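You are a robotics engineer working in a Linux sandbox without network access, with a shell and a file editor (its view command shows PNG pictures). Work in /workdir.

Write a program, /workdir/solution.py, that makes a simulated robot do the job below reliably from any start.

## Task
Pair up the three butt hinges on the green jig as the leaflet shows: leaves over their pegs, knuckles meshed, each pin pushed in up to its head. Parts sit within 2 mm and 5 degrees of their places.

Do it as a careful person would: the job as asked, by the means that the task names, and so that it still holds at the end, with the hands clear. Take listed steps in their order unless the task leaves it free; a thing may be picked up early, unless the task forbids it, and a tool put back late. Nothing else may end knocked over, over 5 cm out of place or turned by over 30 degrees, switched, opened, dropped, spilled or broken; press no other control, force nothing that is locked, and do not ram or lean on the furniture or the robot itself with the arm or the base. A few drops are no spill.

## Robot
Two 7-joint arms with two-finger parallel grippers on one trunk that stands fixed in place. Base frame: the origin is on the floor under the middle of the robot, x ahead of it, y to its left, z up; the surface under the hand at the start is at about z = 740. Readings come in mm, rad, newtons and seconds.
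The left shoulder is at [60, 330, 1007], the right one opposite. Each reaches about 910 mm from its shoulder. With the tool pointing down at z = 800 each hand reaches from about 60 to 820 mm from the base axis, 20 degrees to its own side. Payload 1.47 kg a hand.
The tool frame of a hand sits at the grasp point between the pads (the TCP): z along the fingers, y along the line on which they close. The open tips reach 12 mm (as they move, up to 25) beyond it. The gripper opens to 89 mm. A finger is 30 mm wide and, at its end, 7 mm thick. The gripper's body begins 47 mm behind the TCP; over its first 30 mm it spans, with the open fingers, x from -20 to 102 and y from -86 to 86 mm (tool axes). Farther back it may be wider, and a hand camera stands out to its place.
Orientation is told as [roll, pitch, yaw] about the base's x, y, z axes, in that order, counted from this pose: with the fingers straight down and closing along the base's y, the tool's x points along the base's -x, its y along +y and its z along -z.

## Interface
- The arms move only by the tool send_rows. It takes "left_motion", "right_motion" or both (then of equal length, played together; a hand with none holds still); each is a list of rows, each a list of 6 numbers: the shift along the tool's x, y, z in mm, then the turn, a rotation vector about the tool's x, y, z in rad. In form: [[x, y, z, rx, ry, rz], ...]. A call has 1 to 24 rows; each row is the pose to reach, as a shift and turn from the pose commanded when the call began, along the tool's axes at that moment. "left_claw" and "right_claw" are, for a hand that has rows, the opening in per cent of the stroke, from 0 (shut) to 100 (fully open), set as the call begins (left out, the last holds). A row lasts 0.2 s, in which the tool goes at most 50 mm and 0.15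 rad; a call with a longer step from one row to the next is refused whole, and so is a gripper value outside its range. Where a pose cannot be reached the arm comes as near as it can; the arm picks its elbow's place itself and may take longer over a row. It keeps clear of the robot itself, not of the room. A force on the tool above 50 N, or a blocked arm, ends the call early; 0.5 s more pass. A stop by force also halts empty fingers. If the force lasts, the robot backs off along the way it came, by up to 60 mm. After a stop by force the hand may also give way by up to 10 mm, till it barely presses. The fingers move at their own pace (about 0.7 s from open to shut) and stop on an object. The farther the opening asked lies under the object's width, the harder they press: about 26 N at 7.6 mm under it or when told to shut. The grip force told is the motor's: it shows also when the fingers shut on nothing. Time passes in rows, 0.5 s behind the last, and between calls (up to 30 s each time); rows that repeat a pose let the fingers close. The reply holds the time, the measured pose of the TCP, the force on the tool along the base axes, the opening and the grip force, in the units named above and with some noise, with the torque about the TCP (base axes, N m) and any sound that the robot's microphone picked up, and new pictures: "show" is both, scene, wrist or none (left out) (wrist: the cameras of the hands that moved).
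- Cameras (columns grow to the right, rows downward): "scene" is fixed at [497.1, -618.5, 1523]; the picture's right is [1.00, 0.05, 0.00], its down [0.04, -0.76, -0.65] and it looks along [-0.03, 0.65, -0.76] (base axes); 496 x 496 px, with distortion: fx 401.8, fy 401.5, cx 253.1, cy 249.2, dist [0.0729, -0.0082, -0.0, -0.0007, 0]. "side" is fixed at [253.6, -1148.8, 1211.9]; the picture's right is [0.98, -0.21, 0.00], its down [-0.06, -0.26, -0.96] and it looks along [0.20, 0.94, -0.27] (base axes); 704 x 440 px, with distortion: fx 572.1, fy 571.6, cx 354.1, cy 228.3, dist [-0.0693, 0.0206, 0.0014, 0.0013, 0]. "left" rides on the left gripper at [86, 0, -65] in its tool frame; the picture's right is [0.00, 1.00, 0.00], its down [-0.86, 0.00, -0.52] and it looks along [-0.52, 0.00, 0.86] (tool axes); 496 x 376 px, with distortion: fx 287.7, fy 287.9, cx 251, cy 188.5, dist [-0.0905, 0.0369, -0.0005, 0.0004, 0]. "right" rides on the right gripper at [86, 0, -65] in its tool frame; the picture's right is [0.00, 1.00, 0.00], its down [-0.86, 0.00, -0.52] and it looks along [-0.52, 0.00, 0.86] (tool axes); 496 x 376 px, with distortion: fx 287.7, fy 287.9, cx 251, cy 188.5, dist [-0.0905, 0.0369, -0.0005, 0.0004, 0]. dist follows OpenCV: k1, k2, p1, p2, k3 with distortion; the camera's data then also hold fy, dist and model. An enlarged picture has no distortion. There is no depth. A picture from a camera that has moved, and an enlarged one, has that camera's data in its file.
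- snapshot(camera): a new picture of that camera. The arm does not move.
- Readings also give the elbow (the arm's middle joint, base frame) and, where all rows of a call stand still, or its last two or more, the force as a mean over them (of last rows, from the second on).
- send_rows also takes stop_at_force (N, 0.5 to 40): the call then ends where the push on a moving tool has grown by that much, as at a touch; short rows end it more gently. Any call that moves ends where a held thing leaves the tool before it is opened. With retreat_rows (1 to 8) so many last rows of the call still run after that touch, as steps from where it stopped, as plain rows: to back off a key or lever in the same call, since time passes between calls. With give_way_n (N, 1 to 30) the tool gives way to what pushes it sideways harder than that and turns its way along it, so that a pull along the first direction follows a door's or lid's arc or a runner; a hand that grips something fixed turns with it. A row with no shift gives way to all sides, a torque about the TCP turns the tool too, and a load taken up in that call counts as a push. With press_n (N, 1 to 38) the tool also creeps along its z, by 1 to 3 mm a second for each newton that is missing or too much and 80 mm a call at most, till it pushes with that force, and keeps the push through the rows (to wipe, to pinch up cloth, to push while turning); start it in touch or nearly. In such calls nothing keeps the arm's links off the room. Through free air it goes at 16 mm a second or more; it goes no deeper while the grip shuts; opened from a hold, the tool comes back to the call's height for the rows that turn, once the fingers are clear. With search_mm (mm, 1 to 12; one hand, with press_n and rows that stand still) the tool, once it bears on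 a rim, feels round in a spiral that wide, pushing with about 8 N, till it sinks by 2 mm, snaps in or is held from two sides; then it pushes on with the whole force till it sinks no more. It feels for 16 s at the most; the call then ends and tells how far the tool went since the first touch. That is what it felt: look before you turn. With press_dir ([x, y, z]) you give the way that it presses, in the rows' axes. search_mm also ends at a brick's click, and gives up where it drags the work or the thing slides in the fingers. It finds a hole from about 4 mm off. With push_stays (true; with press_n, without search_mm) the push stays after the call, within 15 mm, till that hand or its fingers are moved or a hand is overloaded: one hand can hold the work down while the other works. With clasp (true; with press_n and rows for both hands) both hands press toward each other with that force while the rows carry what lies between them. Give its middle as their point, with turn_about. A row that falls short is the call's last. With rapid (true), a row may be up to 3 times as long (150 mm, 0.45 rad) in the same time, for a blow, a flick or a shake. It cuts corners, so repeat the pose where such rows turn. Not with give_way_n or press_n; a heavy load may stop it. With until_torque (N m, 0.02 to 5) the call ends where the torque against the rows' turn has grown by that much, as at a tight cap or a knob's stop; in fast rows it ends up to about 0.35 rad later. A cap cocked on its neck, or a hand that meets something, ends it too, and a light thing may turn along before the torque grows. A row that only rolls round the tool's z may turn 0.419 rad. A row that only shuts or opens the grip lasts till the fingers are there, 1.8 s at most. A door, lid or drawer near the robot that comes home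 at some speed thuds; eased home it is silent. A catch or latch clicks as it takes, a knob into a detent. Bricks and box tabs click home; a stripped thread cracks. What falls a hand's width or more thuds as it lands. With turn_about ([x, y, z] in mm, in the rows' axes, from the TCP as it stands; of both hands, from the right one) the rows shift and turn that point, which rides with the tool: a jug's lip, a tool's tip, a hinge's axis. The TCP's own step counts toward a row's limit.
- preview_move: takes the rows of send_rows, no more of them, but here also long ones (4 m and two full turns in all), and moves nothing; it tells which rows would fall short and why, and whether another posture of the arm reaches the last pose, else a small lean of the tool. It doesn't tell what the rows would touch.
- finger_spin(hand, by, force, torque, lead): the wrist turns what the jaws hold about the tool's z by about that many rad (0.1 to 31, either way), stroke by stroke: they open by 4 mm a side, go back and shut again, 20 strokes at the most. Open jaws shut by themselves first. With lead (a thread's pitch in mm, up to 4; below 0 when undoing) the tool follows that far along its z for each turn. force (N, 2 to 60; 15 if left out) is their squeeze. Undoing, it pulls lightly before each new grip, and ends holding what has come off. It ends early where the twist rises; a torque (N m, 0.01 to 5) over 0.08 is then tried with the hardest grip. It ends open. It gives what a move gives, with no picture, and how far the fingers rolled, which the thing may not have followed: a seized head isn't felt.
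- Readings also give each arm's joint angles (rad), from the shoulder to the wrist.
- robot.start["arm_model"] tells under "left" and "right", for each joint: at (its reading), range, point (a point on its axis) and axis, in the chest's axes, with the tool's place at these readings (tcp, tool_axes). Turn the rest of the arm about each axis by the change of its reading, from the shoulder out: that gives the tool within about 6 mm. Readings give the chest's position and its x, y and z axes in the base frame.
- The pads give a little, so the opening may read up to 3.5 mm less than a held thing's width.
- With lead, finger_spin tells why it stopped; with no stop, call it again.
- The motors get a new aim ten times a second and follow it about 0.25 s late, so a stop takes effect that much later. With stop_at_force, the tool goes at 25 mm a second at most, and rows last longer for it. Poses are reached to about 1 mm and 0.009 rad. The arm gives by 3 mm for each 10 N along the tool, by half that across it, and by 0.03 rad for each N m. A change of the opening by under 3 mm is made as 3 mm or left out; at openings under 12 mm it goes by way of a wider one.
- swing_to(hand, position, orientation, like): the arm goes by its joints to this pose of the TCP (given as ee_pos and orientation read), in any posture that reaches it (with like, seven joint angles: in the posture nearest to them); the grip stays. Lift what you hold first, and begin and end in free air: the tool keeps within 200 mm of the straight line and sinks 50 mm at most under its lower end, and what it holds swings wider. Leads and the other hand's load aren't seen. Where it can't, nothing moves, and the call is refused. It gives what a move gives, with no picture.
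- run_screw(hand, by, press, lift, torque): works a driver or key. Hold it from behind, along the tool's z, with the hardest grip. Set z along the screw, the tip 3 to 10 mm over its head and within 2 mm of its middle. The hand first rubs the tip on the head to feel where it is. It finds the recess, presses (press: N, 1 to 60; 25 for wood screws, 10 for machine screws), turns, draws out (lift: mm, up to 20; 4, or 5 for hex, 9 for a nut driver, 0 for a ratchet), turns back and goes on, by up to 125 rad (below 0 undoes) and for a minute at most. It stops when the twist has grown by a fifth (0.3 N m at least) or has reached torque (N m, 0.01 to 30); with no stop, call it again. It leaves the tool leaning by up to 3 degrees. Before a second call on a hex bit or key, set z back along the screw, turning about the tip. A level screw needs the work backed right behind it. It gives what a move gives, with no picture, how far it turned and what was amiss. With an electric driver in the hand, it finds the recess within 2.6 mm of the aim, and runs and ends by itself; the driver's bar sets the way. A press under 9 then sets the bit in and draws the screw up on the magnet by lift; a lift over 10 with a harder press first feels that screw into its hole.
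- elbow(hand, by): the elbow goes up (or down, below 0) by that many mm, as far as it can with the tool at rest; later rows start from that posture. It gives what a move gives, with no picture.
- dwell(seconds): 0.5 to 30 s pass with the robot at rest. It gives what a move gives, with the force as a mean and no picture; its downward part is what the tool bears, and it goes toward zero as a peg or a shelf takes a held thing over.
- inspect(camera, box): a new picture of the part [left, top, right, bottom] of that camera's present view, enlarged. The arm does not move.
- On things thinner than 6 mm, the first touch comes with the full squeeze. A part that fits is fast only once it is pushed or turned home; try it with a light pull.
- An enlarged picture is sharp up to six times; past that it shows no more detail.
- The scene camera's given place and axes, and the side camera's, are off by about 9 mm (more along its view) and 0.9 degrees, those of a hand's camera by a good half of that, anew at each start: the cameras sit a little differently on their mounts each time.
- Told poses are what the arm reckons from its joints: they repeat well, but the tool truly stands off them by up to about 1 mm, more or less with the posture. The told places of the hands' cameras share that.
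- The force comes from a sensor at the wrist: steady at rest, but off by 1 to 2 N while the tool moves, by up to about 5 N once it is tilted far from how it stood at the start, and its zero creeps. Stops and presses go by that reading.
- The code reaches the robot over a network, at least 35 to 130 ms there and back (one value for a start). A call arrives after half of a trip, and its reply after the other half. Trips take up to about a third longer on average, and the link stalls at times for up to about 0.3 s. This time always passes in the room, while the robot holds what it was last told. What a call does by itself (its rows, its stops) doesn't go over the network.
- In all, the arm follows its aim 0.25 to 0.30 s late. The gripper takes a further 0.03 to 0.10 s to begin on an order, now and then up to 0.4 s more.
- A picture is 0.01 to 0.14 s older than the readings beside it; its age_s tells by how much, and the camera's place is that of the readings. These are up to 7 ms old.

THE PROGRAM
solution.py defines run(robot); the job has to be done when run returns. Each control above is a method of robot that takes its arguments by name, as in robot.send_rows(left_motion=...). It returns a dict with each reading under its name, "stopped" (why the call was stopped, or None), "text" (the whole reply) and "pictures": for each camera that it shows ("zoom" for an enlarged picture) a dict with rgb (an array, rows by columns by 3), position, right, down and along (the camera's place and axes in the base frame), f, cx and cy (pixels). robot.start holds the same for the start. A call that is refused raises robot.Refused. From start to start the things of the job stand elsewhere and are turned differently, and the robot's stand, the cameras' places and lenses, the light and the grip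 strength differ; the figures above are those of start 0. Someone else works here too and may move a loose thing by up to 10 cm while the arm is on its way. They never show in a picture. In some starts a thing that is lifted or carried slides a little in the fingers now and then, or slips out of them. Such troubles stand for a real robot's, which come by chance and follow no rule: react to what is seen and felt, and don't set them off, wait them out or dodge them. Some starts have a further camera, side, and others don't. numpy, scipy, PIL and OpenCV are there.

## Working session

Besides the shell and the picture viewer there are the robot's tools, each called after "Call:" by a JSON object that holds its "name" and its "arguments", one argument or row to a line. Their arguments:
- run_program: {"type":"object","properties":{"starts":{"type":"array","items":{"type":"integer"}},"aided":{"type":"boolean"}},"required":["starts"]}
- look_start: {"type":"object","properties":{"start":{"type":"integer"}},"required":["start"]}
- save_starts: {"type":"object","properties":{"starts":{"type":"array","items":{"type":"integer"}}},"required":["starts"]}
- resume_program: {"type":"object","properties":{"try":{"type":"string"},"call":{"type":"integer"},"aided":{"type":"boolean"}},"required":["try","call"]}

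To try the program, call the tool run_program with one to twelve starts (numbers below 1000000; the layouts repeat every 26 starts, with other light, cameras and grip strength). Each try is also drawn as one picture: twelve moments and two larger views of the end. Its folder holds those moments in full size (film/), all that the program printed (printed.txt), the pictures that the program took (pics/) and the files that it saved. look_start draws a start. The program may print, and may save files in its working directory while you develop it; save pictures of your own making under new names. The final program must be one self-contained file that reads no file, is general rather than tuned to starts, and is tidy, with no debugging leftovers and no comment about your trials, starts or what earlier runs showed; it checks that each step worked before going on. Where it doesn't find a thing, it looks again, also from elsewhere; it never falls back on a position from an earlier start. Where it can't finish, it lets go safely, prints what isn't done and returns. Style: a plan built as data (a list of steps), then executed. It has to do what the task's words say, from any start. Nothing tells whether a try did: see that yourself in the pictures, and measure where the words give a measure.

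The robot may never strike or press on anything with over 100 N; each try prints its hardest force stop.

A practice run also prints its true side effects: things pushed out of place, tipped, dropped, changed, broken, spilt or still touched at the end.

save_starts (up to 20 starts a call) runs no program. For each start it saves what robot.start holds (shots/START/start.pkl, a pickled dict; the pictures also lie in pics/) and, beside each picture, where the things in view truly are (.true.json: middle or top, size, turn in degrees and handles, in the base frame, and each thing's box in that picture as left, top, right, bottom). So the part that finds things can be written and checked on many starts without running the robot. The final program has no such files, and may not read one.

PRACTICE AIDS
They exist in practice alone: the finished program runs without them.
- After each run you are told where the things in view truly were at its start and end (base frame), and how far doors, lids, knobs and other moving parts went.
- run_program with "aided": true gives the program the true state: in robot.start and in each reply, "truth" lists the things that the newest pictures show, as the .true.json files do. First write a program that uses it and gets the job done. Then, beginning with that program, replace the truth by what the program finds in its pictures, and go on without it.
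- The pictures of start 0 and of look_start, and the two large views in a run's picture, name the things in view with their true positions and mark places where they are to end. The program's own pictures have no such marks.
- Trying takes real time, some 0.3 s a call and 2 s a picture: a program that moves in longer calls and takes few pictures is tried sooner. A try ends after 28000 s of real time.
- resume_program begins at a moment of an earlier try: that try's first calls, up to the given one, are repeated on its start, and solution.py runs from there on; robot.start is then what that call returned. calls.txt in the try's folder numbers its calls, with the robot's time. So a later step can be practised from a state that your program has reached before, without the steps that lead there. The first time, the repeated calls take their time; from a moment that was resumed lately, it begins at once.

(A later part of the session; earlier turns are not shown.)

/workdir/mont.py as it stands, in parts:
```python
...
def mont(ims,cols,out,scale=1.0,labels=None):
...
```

```bash
cd /workdir && ls && cat src/a_geometry.py && cat src/b_arm.py && cat mk.sh
```

```text
ba0.py
core.py
e1.py
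geo0.pkl
geo1.pkl
geofit.py
gfing.py
gjig.pkl
gjig.py
gleaf.py
gpin.py
he0.npy
lay.py
lib0.py
mk.sh
mont.py
pics
runs
shots
solution.py
src
start0
t1.py
tri.py
v
"""Pair up three butt hinges on the green jig.

The hand cameras find the jig and the parts by fitting edge models to their
pictures. Each part is picked up, measured in the fingers, brought to its
place and checked there. Lengths are in mm, angles in rad, forces in N.
"""
import math
from dataclasses import dataclass, field
from functools import lru_cache

import cv2
import numpy as np
from scipy.spatial import ConvexHull
from scipy.spatial.transform import Rotation

# ---------------------------------------------------------------- frames

inv = np.linalg.inv
norm = np.linalg.norm


def frame(position=(0, 0, 0), turn=(0, 0, 0)):
    """4 x 4 pose from a position and a rotation vector."""
    pose = np.eye(4)
    pose[:3, :3] = Rotation.from_rotvec(turn).as_matrix()
    pose[:3, 3] = position
    return pose


def shift(x=0.0, y=0.0, z=0.0):
    return frame((x, y, z))


def turn(x=0.0, y=0.0, z=0.0):
    return frame(turn=(x, y, z))


def six(pose):
    """Position and rotation vector of a pose."""
    return np.r_[pose[:3, 3], Rotation.from_matrix(pose[:3, :3]).as_rotvec()]


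def apply(pose, points):
    return np.asarray(points, float) @ pose[:3, :3].T + pose[:3, 3]


def heading(pose):
    return math.atan2(pose[1, 0], pose[0, 0])


def leaning(lean, yaw=0.0, roll=0.0):
    """Tool axes with the camera ahead and the fingers `lean` forward of straight down."""
    return turn(z=yaw) @ turn(x=roll) @ turn(y=-lean) @ turn(x=math.pi)


# ---------------------------------------------------------------- shapes

def block(xs, ys, zs):
    return np.array([(x, y, z) for x in xs for y in ys for z in zs], float)


def lathe(origin, axis, profile, sides=24):
    """Corners of a turned body; the profile lists (place along the axis, radius)."""
    angles = 2 * np.pi * np.arange(sides) / sides
    rings = [np.c_[np.full(sides, at), r * np.cos(angles), r * np.sin(angles)] for at, r in profile]
    return np.roll(np.vstack(rings), axis, axis=1) + origin


class Solid:
    """A convex body."""

    def __init__(self, corners):
        self.corners = np.asarray(corners, float)
        self.hull = ConvexHull(self.corners)
        self.planes = np.unique(self.hull.equations.round(6), axis=0)
        self.middle = (self.corners.min(0) + self.corners.max(0)) / 2
        self.radius = norm(self.corners - self.middle, axis=1).max()

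    def edges(self):
        """Each edge as its two ends and the normals of its two faces."""
        normals = self.hull.equations[:, :3]
        for i, neighbours in enumerate(self.hull.neighbors):
            for k, j in enumerate(neighbours):
                if j > i and normals[i] @ normals[j] < 0.9999:
                    a, b = self.corners[np.delete(self.hull.simplices[i], k)]
                    yield a, b, normals[i], normals[j]

    def hides(self, points, eye):
        """Which points the body hides from the eye."""
        rays, to_middle = eye - points, self.middle - points
        along = np.clip((rays * to_middle).sum(1) / (rays * rays).sum(1), 0, 1)
        near = norm(to_middle - along[:, None] * rays, axis=1) < self.radius
        depth = -0.12 - points[near] @ self.planes[:, :3].T - self.planes[:, 3]
        rate = rays[near] @ self.planes[:, :3].T + 1e-9
        crossing = depth / rate
        hidden = np.zeros(len(points), bool)
        hidden[near] = (np.where(rate < 0, crossing, 0).max(1).clip(0)
                        < np.where(rate > 0, crossing, 1).min(1).clip(None, 1))
        return hidden

    def distance(self, points):
        """Lower bound of the points' distance from the body; negative inside."""
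        return (points @ self.planes[:, :3].T + self.planes[:, 3]).max(1)


class Model:
    """Convex bodies and the sampled edges by which a picture shows them.

    `rims` are circles (middle, axis, side they face, radius); `bulk` are
    bodies that hide things but whose own edges are not looked for.
    """

    def __init__(self, bodies, rims=(), bulk=(), spacing=1.5):
        self.solids = [Solid(corners) for corners in bodies]
        lines = [edge for solid in self.solids for edge in solid.edges()]
        self.solids += [Solid(corners) for corners in bulk]
        for middle, axis, side, radius in rims:
            circle, normal = lathe(middle, axis, [(0, radius)]), side * np.eye(3)[axis]
            lines += [(a, b, normal, normal) for a, b in zip(circle, np.roll(circle, 1, 0))]
        rows = []
        for a, b, one, other in lines:
            length = norm(b - a)
            count = math.ceil(length / spacing)
            sharp = one is other or one @ other < 0.7
            rows += [np.r_[a + (b - a) * (i + 0.5) / count, (b - a) / length, one, other, sharp,
                           math.sqrt(length / count / spacing)] for i in range(count)]
        rows = np.array(rows)
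        self.points, self.tangents, *self.normals = np.hsplit(rows[:, :12], 4)
        self.sharp, self.weights = rows[:, 12] > 0, rows[:, 13]
        self.corners = np.vstack([solid.corners for solid in self.solids])

    def hides(self, points, eye):
        return np.any([solid.hides(points, eye) for solid in self.solids], axis=0)

    def distance(self, points):
        return np.min([solid.distance(points) for solid in self.solids], axis=0)

    def outline(self, eye):
        """Indices of the edge samples that show from the eye."""
        one, other = (((eye - self.points) * normal).sum(1) > 0 for normal in self.normals)
        index = np.flatnonzero((one != other) | (self.sharp & one))
        return index[~self.hides(self.points[index], eye)]


# ---------------------------------------------------------------- the things of the job

BENCH_Z = 740.0
RAIL_HEIGHT = 22.0      # the racks hold the parts so high above the bench
BLOCK_HEIGHT = 34.0     # the jig's blocks carry the leaves so high
PEG_HEIGHT = 6.6
PLATE = 3.0             # thickness of a leaf
KNUCKLE = 6.0           # radius of a knuckle, and the height of its bore
SHANK, HEAD, HEAD_LENGTH = 3.0, 6.5, 12.0


@dataclass(frozen=True)
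class Hinge:
    """The jig's frame: on the bench under the front end of the middle hinge, x along the pins."""
    finish: str
    length: float
    width: float        # of a leaf, from the pin's axis to its outer edge
    station: float      # y of its axis on the jig

    def holes(self, side):
        """(x, y) of a leaf's screw holes, from the middle of the hinge."""
        x = self.length / 2 - (10 if side > 0 else 20)
        return [(end * x, side * (self.width - 13)) for end in (-1, 1)]

    def knuckles(self, side):
        """From and to where a leaf's knuckles run along the axis."""
        pitch, end = self.length / 5, self.length / 2
        return [(max(-end, (k - 0.5) * pitch + 0.5 - (k == -2)), min(end, (k + 0.5) * pitch - 0.5 + (k == 2)))
                for k in ((-2, 0, 2) if side > 0 else (-1, 1))]


HINGES = (Hinge("steel", 100, 38, 98), Hinge("brass", 88, 35, 0), Hinge("black", 76, 32, -98))


@dataclass(frozen=True)
class Part:
    """A leaf (side +1: three knuckles, plate to the left; -1: two knuckles) or a pin (side 0).

    A leaf's frame lies under the middle of its knuckles' axis, a pin's on its axis under the head.
    """
    hinge: Hinge
    side: int

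    def __str__(self):
        return f"{self.hinge.finish} {('pin', 'three-knuckle leaf', 'two-knuckle leaf')[self.side]}"

    @property
    def is_pin(self):
        return self.side == 0

    @property
    def seat(self):
        """Where the part belongs, in the jig's frame."""
        if self.is_pin:
            return shift(0, self.hinge.station, BLOCK_HEIGHT + KNUCKLE)
        return shift(self.hinge.length / 2, self.hinge.station, BLOCK_HEIGHT)

    @property
    @lru_cache(maxsize=None)
    def model(self):
        length, width, side = self.hinge.length, self.hinge.width, self.side
        if self.is_pin:
            return Model([lathe((0, 0, 0), 0, [(-HEAD_LENGTH, 1.5), (-11.6, 4), (-10.5, HEAD), (-0.3, HEAD), (0, 6)]),
                          lathe((0, 0, 0), 0, [(-1, SHANK), (length - 3.7, SHANK), (length, 1.4)])])
        spans = self.hinge.knuckles(side)
        plate = block((-length / 2, length / 2), (7 * side, width * side), (0, PLATE))
        knuckles = [lathe((0, 0, KNUCKLE), 0, [(a, KNUCKLE), (b, KNUCKLE)]) for a, b in spans]
        rims = [((x, y, PLATE), 2, 1, 4.1) for x, y in self.hinge.holes(side)]
        rims += [((x, y, 0), 2, -1, 2.7) for x, y in self.hinge.holes(side)]
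        tabs = [block(span, (2 * side, 8 * side), (0, PLATE)) for span in spans]
        return Model([plate] + knuckles, rims, tabs)


def jig_model():
    bodies = [block((0.2, 119.4), (-149.5, 149.5), (0, 10.1))]
    for hinge in HINGES:
        y, half, end = hinge.station, hinge.width - 7.1, hinge.length
        bodies.append(block((1.05, end - 0.15), (y - half, y + half), (10.1, BLOCK_HEIGHT)))
        bodies.append(block((end + 1.15, end + 8.9), (y - 5.9, y + 5.9), (10.1, 45.9)))
        bodies += [lathe((end / 2 + x, y + across, BLOCK_HEIGHT), 2,
                         [(0, 2.35), (2.4, 2.35), (PEG_HEIGHT, 0.86)], 16)
                   for x, across in hinge.holes(1) + hinge.holes(-1)]
    return Model(bodies, spacing=2.5)


JIG = jig_model()

# ---------------------------------------------------------------- the hand

STROKE = 88.9
CAMERA = shift(86.3, 0, -64.7) @ turn(y=-0.543) @ turn(z=math.pi / 2)


def fingertip(gap):
    """How far the fingers reach beyond the TCP; they swing on links of 55 mm."""
    return math.sqrt(55 ** 2 - (gap / 2 - 9) ** 2) - 30.5


def slab(half_width, ys, top, tip, corner):
    """A finger's plate with a rounded end."""
    arc = [(half_width - corner * (1 - math.cos(a)), tip - corner * (1 - math.sin(a)))
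           for a in np.linspace(0, math.pi / 2, 6)]
    return np.array([(s * x, y, z) for x, z in arc + [(half_width, top)] for s in (1, -1) for y in ys])


@lru_cache(maxsize=64)
def hand_model(gap):
    """The fingers and their links in the tool's frame."""
    tip, y = fingertip(gap), gap / 2
    finger = [slab(15, (y, y + 2), tip - 40, tip - 1, 2.5), slab(16, (y + 2, y + 7), tip - 42, tip, 3)]
    bulk = [slab(9, (y + 7, y + 15), tip - 42, tip - 5, 7),
            np.vstack([block((-13, 13), (y + 1, y + 21), (tip - 37, tip - 50)), block((-13, 13), (y, y + 45), (tip - 65,))])]
    mirror = np.array([1, -1, 1])
    return Model(finger + [body * mirror for body in finger], bulk=bulk + [body * mirror for body in bulk], spacing=1.0)

# ---------------------------------------------------------------- the arm's kinematics

class Kinematics:
    """One arm as a chain of joint axes, used to choose postures with the elbow up."""

    def __init__(self, model, chest):
        self.at = np.array(model["at"])
        self.limits = np.array(model["range"]).T
        self.axes = np.array(model["axis"])
        self.points = np.array(model["point"]) + chest
        self.tool = frame(np.array(model["tcp"]) + chest)
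        self.tool[:3, :3] = Rotation.from_matrix(np.array(model["tool_axes"]).T).as_matrix()
        self.shoulder = self.points[0]

    def forward(self, angles):
        """The tool's pose, and a point and the axis of each joint."""
        pose, points, axes = np.eye(4), [], []
        for point, axis, rotation in zip(self.points, self.axes,
                                         Rotation.from_rotvec(self.axes * (angles - self.at)[:, None]).as_matrix()):
            points.append(apply(pose, point))
            axes.append(pose[:3, :3] @ axis)
            step = np.eye(4)
            step[:3, :3], step[:3, 3] = rotation, point - rotation @ point
            pose = pose @ step
        return pose @ self.tool, np.array(points), np.array(axes)

    def stretch(self, pose):
        """Distance from the shoulder to the wrist with the tool at this pose."""
        x, y, z = apply(inv(pose), self.shoulder)
        return math.hypot(math.hypot(x, y) - WRIST_OFFSET, z + WRIST_TO_TCP)

    def posture(self, pose):
        """Joint angles for the pose with the elbow up and the wrist unflipped, or None."""
        x, y = pose[:2, 3] - self.shoulder[:2]
        bearing = math.atan2(y, x) * self.axes[0, 2]
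        angles = np.array([bearing, 0.2, 0, 2.0, 0, 0.8, bearing - heading(pose) * self.axes[0, 2]])
        ease = np.array([0, 0, 1.0, 0, 0.3, 0, 0])
        for _ in range(80):
            now, points, axes = self.forward(angles)
            error = np.r_[(pose[:3, 3] - now[:3, 3]) / 300, six(pose @ inv(now))[3:]]
            jacobian = np.vstack([np.cross(axes, now[:3, 3] - points).T / 300, axes.T])
            step = np.linalg.lstsq(np.vstack([300 * jacobian, np.diag(ease), np.eye(7)]),
                                   np.r_[300 * error, -ease * angles, np.zeros(7)], rcond=None)[0]
            angles = np.clip(angles + step * min(1, 0.3 / norm(step)), self.limits[0] + 0.1, self.limits[1] - 0.1)
            if norm(step) < 2e-3:
                break
        return angles if norm(error) < 3e-3 else None


WRIST_OFFSET, WRIST_TO_TCP = 76.0, 247.0
#!/bin/bash
# usage: mk.sh lib main
cat "$@" > solution.py
```

```bash
cd /workdir && cat lib0.py && cat geofit.py && cat src/dev_collect.py && cat mont.py && ls runs
```

```text
import numpy as np, cv2, pickle, math
from scipy.spatial.transform import Rotation as Rot
R0=np.diag([-1.,1,-1])
def rpy(r,p,y): return Rot.from_euler('xyz',[r,p,y]).as_matrix()@R0
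CAMP=np.array([86.,0,-65])
class Bot:
    def __init__(s,robot):
        s.r=robot; s.last=robot.start; s.log=[]
    def pose(s,h):
        return np.array(s.last[h+'_ee_pos']),rpy(*s.last[h+'_orientation'])
    def rows(s,h,P,R,step=45,rstep=0.13):
        p0,r0=s.pose(h)
        d=r0.T@(np.array(P)-p0); w=Rot.from_matrix(r0.T@R).as_rotvec()
        n=max(1,math.ceil(np.linalg.norm(d)/step),math.ceil(np.linalg.norm(w)/rstep))
        return [list(map(float,np.r_[d,w]*(i+1)/n)) for i in range(n)]
    def go(s,h,P,R,claw=None,hold=1,step=45,rstep=0.13,**kw):
        while True:
            rows=s.rows(h,P,R,step,rstep)
            more=len(rows)+hold>24
            rows=rows[:20] if more else rows+[rows[-1]]*hold
            a={h+'_motion':rows}
            if claw is not None: a[h+'_claw']=claw
            s.last=s.r.send_rows(**a,**kw)
            if not more or s.last['stopped']: break
        return s.last
    def st(s,h,tag=''):
        l=s.last
        print(tag,'t',l['time_s'],h,l[h+'_ee_pos'],l[h+'_orientation'],'F',l[h+'_force'],'T',l[h+'_ft_torque'],'gap',l[h+'_finger_gap'],l[h+'_grip_force'],l['stopped'])
    def look(s,h,target,dist,yaw=0,pitch=0,roll=0):
        R=rpy(roll,pitch,yaw)
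        along=R@np.array([-0.5176,0,0.8556])
        P=np.array(target)-along*dist-R@CAMP
        return s.go(h,P,R)
    def zoom(s,h,box,tag=''):
        r=s.r.inspect(camera=h,box=box); p=r['pictures']['zoom']
        s.log.append(dict(tag=tag,h=h,pic=p))
        return p
    def snap(s,h,tag=''):
        r=s.r.snapshot(camera=h); p=r['pictures'][h]
        s.log.append(dict(tag=tag,h=h,pic=p,pose=s.pose(h) if h in('left','right') else None))
        return p
    def save(s): pickle.dump(s.log,open('log.pkl','wb'))
def ray(p,u,v):
    x=np.array([[[u,v]]],float)
    K=np.array([[p['f'],0,p['cx']],[0,p.get('fy',p['f']),p['cy']],[0,0,1]])
    x=cv2.undistortPoints(x,K,np.array(p.get('dist',np.zeros(5)),float))[0,0]
    return x[0]*np.array(p['right'])+x[1]*np.array(p['down'])+np.array(p['along'])
def hit(p,u,v,z):
    d=ray(p,u,v); o=np.array(p['position']); return o+d*(z-o[2])/d[2]
def proj(p,X):
    X=np.atleast_2d(X)-np.array(p['position'])
    z=X@np.array(p['along']); x=X@np.array(p['right'])/z; y=X@np.array(p['down'])/z
    if 'dist' in p:
        k1,k2,p1,p2,k3=p['dist']; r2=x*x+y*y; s=1+k1*r2+k2*r2*r2+k3*r2**3
        x,y=x*s+2*p1*x*y+p2*(r2+2*x*x),y*s+p1*(r2+2*y*y)+2*p2*x*y
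    return np.c_[p['f']*x+p['cx'],p.get('fy',p['f'])*y+p['cy']]
def zoom_at(b,h,p,X,half,tag):
    u,v=proj(p,X)[0]; d=(np.array(X)-p['position'])@p['along']; w=half*p['f']/d; hh=w*376/496
    u=np.clip(u,w,496-w); v=np.clip(v,hh,376-hh)
    return b.zoom(h,[int(u-w),int(v-hh),int(u+w),int(v+hh)],tag)
def tool(th,yaw=0,ph=0):
    return Rot.from_euler('z',yaw).as_matrix()@Rot.from_euler('x',ph).as_matrix()@Rot.from_euler('y',-th).as_matrix()@np.diag([1.,-1,-1])
def lookat(b,h,target,dist,R,**k):
    along=R@np.array([-0.5176,0,0.8556])
    return b.go(h,np.array(target)-along*dist-R@CAMP,R,**k)
def jj(b,h): print('   ',b.last[h+'_joint angles'],b.last[h+'_elbow'])
from lib0 import *
from scipy.ndimage import map_coordinates
from mont import mont
E3=np.eye(3)
def box(lo,hi): return ('box',np.array(lo,float),np.array(hi,float))
def cone(p,ax,length,r0,r1=None,ends=(1,1)): return ('cone',np.array(p,float),ax,length,r0,r0 if r1 is None else r1,ends)
def ring(p,ax,r): return ('ring',np.array(p,float),ax,r)
def planes(s,eps=0.15):
    if s[0]=='box': return np.r_[E3,-E3],np.r_[s[2],-s[1]]-eps
    _,p,ax,l,r0,r1,_=s; a=E3[ax];u=E3[(ax+1)%3];v=E3[(ax+2)%3]
    t=np.arange(20)*2*np.pi/20; n=np.outer(np.cos(t),u)+np.outer(np.sin(t),v)+a*(r0-r1)/l
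    return np.r_[n,[a,-a]],np.r_[n@p+r0*.987,a@p+l,-a@p]-eps
def hidden(X,eye,solids):
    D=eye-X;h=np.zeros(len(X),bool)
    for n,d in solids:
        a=d-X@n.T;b=D@n.T;t=a/np.where(abs(b)<1e-9,1e-9,b)
        h|=np.maximum(np.where(b<0,t,0).max(1),0)<np.where(b>=0,t,1).min(1)
    return h
def edges(shape,eye,n=14):
    X=[];T=[];t=(np.arange(n)+.5)/n
    def line(a,b,k=n):
        t=(np.arange(k)+1)/(k+1);X.append(a+np.outer(t,b-a));T.append(np.tile((b-a)/np.linalg.norm(b-a),(k,1)))
    def circ(p,ax,r):
        u=E3[(ax+1)%3];v=E3[(ax+2)%3];c,s=np.cos(t*2*np.pi),np.sin(t*2*np.pi)
        X.append(p+r*(np.outer(c,u)+np.outer(s,v)));T.append(np.outer(-s,u)+np.outer(c,v))
    for s in shape:
        if s[0]=='box':
            for ax in range(3):
                for i in (1,2):
                    for j in (1,2):
                        a=s[1].copy();a[(ax+1)%3]=s[i][(ax+1)%3];a[(ax+2)%3]=s[j][(ax+2)%3];b=a.copy();b[ax]=s[2][ax];line(a,b,n if ax<2 else 4)
        elif s[0]=='ring': circ(*s[1:])
        else:
            _,p,ax,l,r0,r1,ends=s;a=E3[ax];e=eye-p;h=e@a;e=e-h*a;d=np.linalg.norm(e);e/=d;f=np.cross(a,e)
            c=np.clip((r0+(r1-r0)*h/l)/d,-.999,.999);sn=np.sqrt(1-c*c)
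            for g in (1,-1):
                w=c*e+g*sn*f;line(p+r0*w,p+l*a+r1*w,8)
            if ends[0]:circ(p,ax,r0)
            if ends[1]:circ(p+l*a,ax,r1)
    return np.vstack(X),np.vstack(T)
def search(img,uv,nrm,R):
    s=np.arange(-R-1,R+1.01,.5);tg=np.c_[-nrm[:,1],nrm[:,0]];prof=0
    for k in(-1.5,0,1.5):
        P=uv[:,None]+s[None,:,None]*nrm[:,None]+k*tg[:,None]
        prof=prof+cv2.remap(img,P[...,0].astype('f'),P[...,1].astype('f'),cv2.INTER_LINEAR,borderMode=cv2.BORDER_REPLICATE)/3
    g=np.linalg.norm(prof[:,2:]-prof[:,:-2],axis=2);s=s[1:-1]
    pk=(g[:,1:-1]>=g[:,2:])&(g[:,1:-1]>g[:,:-2]);sc=np.where(pk,np.sqrt(g[:,1:-1])*np.exp(-.5*(s[1:-1]/(R*.8))**2),0)
    i=sc.argmax(1)+1;r=np.arange(len(uv));a,b,c=g[r,i-1],g[r,i],g[r,i+1]
    return s[i]+.5*np.clip(.5*(a-c)/np.minimum(a-2*b+c,-1e-6),-.5,.5),b*pk[r,i-1]
def camof(p,v):
    C=np.array([p['right'],p['down'],p['along']]).T; q=dict(p); q['position']=np.array(p['position'])+C@v[:3]; C=C@Rot.from_rotvec(v[3:6]).as_matrix()
    q['right'],q['down'],q['along']=C.T; return q
def solve(P,sig,model,views,radii,draw=None,extra=None):
    """P dict; model(P,view)->(cam,[(shape,R,t)])"""
    keys=list(sig);P0=dict(P)
    imgs=[cv2.GaussianBlur(v['pic']['rgb'].astype('f'),(0,0),.7) for v in views]
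    def pts(P,v,vis=False):
        cam,objs=model(P,v);Xs=[];Ts=[]
        for sh,R,t in objs:
            X,T=edges(sh,R.T@(cam['position']-t));Xs.append(X@R.T+t);Ts.append(T@R.T)
        X=np.vstack(Xs);T=np.vstack(Ts);uv=proj(cam,X)
        if not vis:return uv
        h=np.zeros(len(X),bool)
        for sh,R,t in objs: h|=hidden((X-t)@R,R.T@(cam['position']-t),[planes(s) for s in sh if s[0]!='ring'])
        d=proj(cam,X+.1*T)-uv;ln=np.linalg.norm(d,axis=1);d/=ln[:,None]
        ok=~h&(uv>4).all(1)&(uv<[492,372]).all(1)&((X-cam['position'])@cam['along']>20)
        return uv,np.c_[-d[:,1],d[:,0]],ok
    for R in radii:
        H=np.diag([1/sig[k]**2 for k in keys]);g=np.array([(P0[k]-P[k])/sig[k]**2 for k in keys]);al=[];ims=[]
        for v,img in zip(views,imgs):
            uv,n,ok=pts(P,v,True)
            if ok.sum()<5:continue
            r,st=search(img,uv[ok],n[ok],R);w=np.clip(st/8,0,1)**2*(st>2)/(1+(r/(R/3))**2)**2
            J=np.zeros((ok.sum(),len(keys)))
            for j,k in enumerate(keys):
                if k.startswith('v:') and k.split(':')[1]!=v['tag']:continue
                Q=dict(P);e=sig[k]*1e-3;Q[k]+=e;J[:,j]=((pts(Q,v)-uv)[ok]*n[ok]).sum(1)/e
            H+=J.T@(J*w[:,None]);g+=J.T@(w*r);al.append(r[st>4])
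            im=cv2.resize(v['pic']['rgb'][...,::-1],None,fx=2,fy=2,interpolation=cv2.INTER_CUBIC)
            for q,rr,s in zip(uv[ok],r,st):cv2.circle(im,(int(q[0]*2+1),int(q[1]*2+1)),1,(0,255,0) if abs(rr)<.8 and s>2 else (0,0,255),-1)
            ims.append(im)
        d=np.linalg.solve(H,g)
        for k,e in zip(keys,d):P[k]+=e
        print(R,'med',np.median(abs(np.concatenate(al))).round(3))
    print({k:round(float(P[k]),2 if sig[k]>.2 else 4) for k in keys if not k.startswith('v:')})
    return ims
def Rz(a):return Rot.from_rotvec([0,0,a]).as_matrix()
def addviews(P,sig,views,s=.5,sr=.002):
    for t in {v['tag'] for v in views}:
        for i in range(6):P[f'v:{t}:{i}']=0.;sig[f'v:{t}:{i}']=s if i<3 else sr
def vcam(P,v): return camof(v['pic'],np.array([P[f'h{i}']+P.get(f"v:{v['tag']}:{i}",0) for i in range(6)]))
def run(robot):
    b=Bot(robot); out=[]
    def snap(h,tag):
        r=robot.snapshot(camera=h); out.append(dict(h=h,tag=tag,pic=r['pictures'][h],truth=r.get('truth'),read={k:v for k,v in r.items() if k.startswith(h)})); return r
    T={}
    b.go('left',[420,260,1060],rpy(0,0,0))
    b.go('right',[420,-260,1060],rpy(0,0,0))
    b.last=robot.send_rows(left_motion=[[0,0,0,0,0,-np.pi*(i+1)/10] for i in range(10)],right_motion=[[0,0,0,0,0,np.pi*(i+1)/10] for i in range(10)])
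    b.go('left',[520,240,1090],tool(.54),hold=2); r1=snap('left','survey')
    b.go('right',[520,-220,1090],tool(.54),hold=2); r2=snap('right','survey')
    for r in (robot.start,r1,r2):
        for t in r['truth']: T[t['name']]=t
    G=[]
    for r,h in ((r1,'left'),(r2,'right')):
        p=r['pictures'][h]; f=p['rgb'].astype('f')+5; g=((f[...,1]>1.25*f[...,0])&(f[...,1]>1.05*f[...,2])).astype('uint8')
        g=cv2.morphologyEx(g,cv2.MORPH_OPEN,np.ones((9,9)))
        n,lab,st,c=cv2.connectedComponentsWithStats(g)
        if n>1:
            k=1+st[1:,4].argmax(); vs,us=np.nonzero(lab==k); G+=[hit(p,u,v,752) for u,v in zip(us[::23],vs[::23])]
    G=np.array(G); c=(G.min(0)+G.max(0))/2; c[2]=770; print('jig',c)
    for h,s in (('left',1),('right',-1)):
        o='left' if h=='right' else 'right'
        b.go(o,[400,np.clip(c[1]-s*340,-430,430),1060],tool(.3))
        for yaw,th,d,dy in ((-s*.6,.7,240,40),(0,.85,250,20),(s*.3,.6,230,70)):
            lookat(b,h,c+[-10,s*dy,0],d,tool(th,yaw),hold=2); b.st(h); jj(b,h); snap(h,'jig')
        for n in ([f+' three-knuckle leaf' for f in('black',)] if h=='left' else ['steel two-knuckle leaf','brass button-head pin']):
            t=T[n]; yaw=np.radians((t['yaw'])%180-90)
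            lookat(b,h,np.array(t['centre'])+[15,0,0],215,tool(.4,yaw*.7),hold=2); b.st(h); jj(b,h); r=snap(h,n)
            for t in r['truth']:
                if n.split()[1] in t['name']:
                    zoom_at(b,h,r['pictures'][h],t['centre'],85,''); out.append(dict(h=h,tag='zoom '+t['name'],pic=b.log[-1]['pic'],truth=r['truth'],read=out[-1]['read']))
    pickle.dump((out,T),open('log.pkl','wb'))
import sys,cv2,numpy as np,glob
def mont(ims,cols,out,scale=1.0,labels=None):
    H=max(i.shape[0] for i in ims);W=max(i.shape[1] for i in ims)
    rows=(len(ims)+cols-1)//cols
    M=np.zeros((rows*H,cols*W,3),np.uint8)
    for k,i in enumerate(ims):
        i=np.ascontiguousarray(i)
        if labels: cv2.putText(i,str(labels[k]),(4,16),0,0.5,(0,255,255),1)
        M[k//cols*H:k//cols*H+i.shape[0],k%cols*W:k%cols*W+i.shape[1]]=i
    if scale!=1: M=cv2.resize(M,None,fx=scale,fy=scale,interpolation=cv2.INTER_AREA if scale<1 else cv2.INTER_CUBIC)
    cv2.imwrite(out,M)
if __name__=='__main__':
    cols=int(sys.argv[1]); sc=float(sys.argv[2]); fs=sys.argv[3:]
    mont([cv2.imread(f) for f in fs],cols,'v/a.png',sc,[f.split('/')[-1][:-4] for f in fs])
002_start3
003_start4
004_start0
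005_start0
006_start0
007_start0
008_start0
008_start1
008_start2
008_start3
008_start5
008_start8
```

View /workdir/start0/pics/000_scene.png

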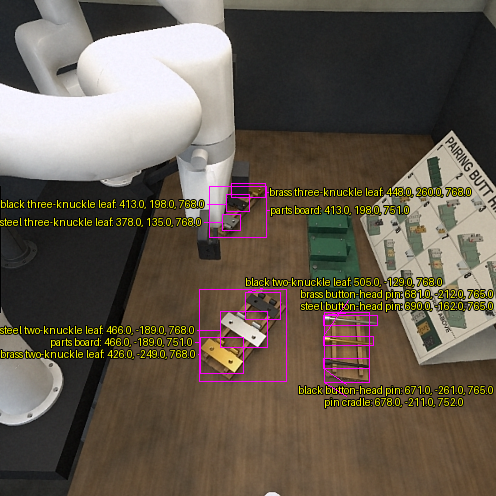

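```bash
cd /workdir && cat > t2.py <<'E'
import pickle,sys
from mont import *
ims=[];lab=[]
for s in (0,1,2):
    out,T=pickle.load(open(f'runs/008_start{s}/log.pkl','rb'))
    print(s,[(i,o['h'][0],o['tag']) for i,o in enumerate(out)])
    for i in (0,1,2,8):
        ims.append(out[i]['pic']['rgb'][...,::-1]);lab.append(f"{s} {i} {out[i]['tag']}")
mont(ims,4,'v/a.png',1,lab)
print({k:v for k,v in out[0]['pic'].items() if k!='rgb'})
print(out[0]['read'])
for t in T.values(): print(t)
E
python3 t2.py
```

```text
0 [(0, 'l', 'survey'), (1, 'r', 'survey'), (2, 'l', 'jig'), (3, 'l', 'jig'), (4, 'l', 'jig'), (5, 'l', 'black three-knuckle leaf'), (6, 'l', 'zoom steel three-knuckle leaf'), (7, 'l', 'zoom brass three-knuckle leaf'), (8, 'l', 'zoom black three-knuckle leaf'), (9, 'r', 'jig'), (10, 'r', 'jig'), (11, 'r', 'jig'), (12, 'r', 'steel two-knuckle leaf'), (13, 'r', 'zoom steel two-knuckle leaf'), (14, 'r', 'zoom brass two-knuckle leaf'), (15, 'r', 'zoom black two-knuckle leaf'), (16, 'r', 'brass button-head pin'), (17, 'r', 'zoom steel button-head pin'), (18, 'r', 'zoom brass button-head pin'), (19, 'r', 'zoom black button-head pin')]
1 [(0, 'l', 'survey'), (1, 'r', 'survey'), (2, 'l', 'jig'), (3, 'l', 'jig'), (4, 'l', 'jig'), (5, 'l', 'black three-knuckle leaf'), (6, 'l', 'zoom steel three-knuckle leaf'), (7, 'l', 'zoom brass three-knuckle leaf'), (8, 'l', 'zoom black three-knuckle leaf'), (9, 'r', 'jig'), (10, 'r', 'jig'), (11, 'r', 'jig'), (12, 'r', 'steel two-knuckle leaf'), (13, 'r', 'zoom steel two-knuckle leaf'), (14, 'r', 'zoom brass two-knuckle leaf'), (15, 'r', 'zoom black two-knuckle leaf'), (16, 'r', 'brass button-head pin'), (17, 'r', 'zoom steel button-head pin'), (18, 'r', 'zoom brass button-head pin'), (19, 'r', 'zoom black button-head pin')]
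2 [(0, 'l', 'survey'), (1, 'r', 'survey'), (2, 'l', 'jig'), (3, 'l', 'jig'), (4, 'l', 'jig'), (5, 'l', 'black three-knuckle leaf'), (6, 'l', 'zoom steel three-knuckle leaf'), (7, 'l', 'zoom brass three-knuckle leaf'), (8, 'l', 'zoom black three-knuckle leaf'), (9, 'r', 'jig'), (10, 'r', 'jig'), (11, 'r', 'jig'), (12, 'r', 'steel two-knuckle leaf'), (13, 'r', 'zoom steel two-knuckle leaf'), (14, 'r', 'zoom brass two-knuckle leaf'), (15, 'r', 'zoom black two-knuckle leaf'), (16, 'r', 'brass button-head pin'), (17, 'r', 'zoom steel button-head pin'), (18, 'r', 'zoom brass button-head pin'), (19, 'r', 'zoom black button-head pin')]
{'position': array([ 558.4,  239.4, 1189.9]), 'right': array([-0.0074, -1.    ,  0.0016]), 'down': array([-1.0e+00,  7.4e-03,  3.0e-04]), 'along': array([-3.0e-04, -1.6e-03, -1.0e+00]), 'f': 287.7, 'cx': 251.0, 'cy': 188.5, 'fy': 287.9, 'dist': array([-0.0905,  0.0369, -0.0005,  0.0004,  0.    ]), 'model': 'radial', 'age_s': 0.076}
{}
{'name': 'steel three-knuckle leaf', 'centre': [535.0, 74.0, 768.0], 'size': [44.0, 100.0, 12.0], 'yaw': 111.0, 'tilt': 0, 'foot_top_z': [762.0, 774.0]}
{'name': 'steel two-knuckle leaf', 'centre': [490.0, -315.0, 768.0], 'size': [44.0, 100.0, 12.0], 'yaw': -124.0, 'tilt': 0, 'foot_top_z': [762.0, 774.0]}
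{'name': 'steel button-head pin', 'centre': [692.0, -271.0, 765.0], 'size': [13.0, 112.0, 13.0], 'yaw': -81.0, 'tilt': 11, 'foot_top_z': [757.0, 773.0]}
{'name': 'brass three-knuckle leaf', 'centre': [485.0, 208.0, 768.0], 'size': [41.0, 88.0, 12.0], 'yaw': 111.0, 'tilt': 0, 'foot_top_z': [762.0, 774.0]}
{'name': 'brass two-knuckle leaf', 'centre': [450.0, -374.0, 768.0], 'size': [41.0, 88.0, 12.0], 'yaw': -124.0, 'tilt': 0, 'foot_top_z': [762.0, 774.0]}
{'name': 'brass button-head pin', 'centre': [694.0, -321.0, 765.0], 'size': [13.0, 100.0, 13.0], 'yaw': -81.0, 'tilt': 11, 'foot_top_z': [757.0, 773.0]}
{'name': 'black three-knuckle leaf', 'centre': [510.0, 141.0, 768.0], 'size': [38.0, 76.0, 12.0], 'yaw': 111.0, 'tilt': 0, 'foot_top_z': [762.0, 774.0]}
{'name': 'black two-knuckle leaf', 'centre': [531.0, -255.0, 768.0], 'size': [38.0, 76.0, 12.0], 'yaw': -124.0, 'tilt': 0, 'foot_top_z': [762.0, 774.0]}
{'name': 'black button-head pin', 'centre': [696.0, -372.0, 765.0], 'size': [13.0, 88.0, 13.0], 'yaw': -81.0, 'tilt': 11, 'foot_top_z': [757.0, 773.0]}
{'name': 'parts board', 'centre': [490.0, -315.0, 751.0], 'size': [208.0, 80.0, 22.0], 'yaw': -124.0, 'tilt': 0, 'foot_top_z': [740.0, 762.0]}
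{'name': 'pin cradle', 'centre': [692.0, -321.0, 752.0], 'size': [144.0, 84.0, 25.0], 'yaw': -81.0, 'tilt': 0, 'foot_top_z': [740.0, 765.0]}
{'name': 'grooved roller', 'centre': [529.0, -550.0, 748.0], 'size': [36.0, 36.0, 16.0], 'yaw': -90.0, 'tilt': 0, 'foot_top_z': [740.0, 756.0]}
```

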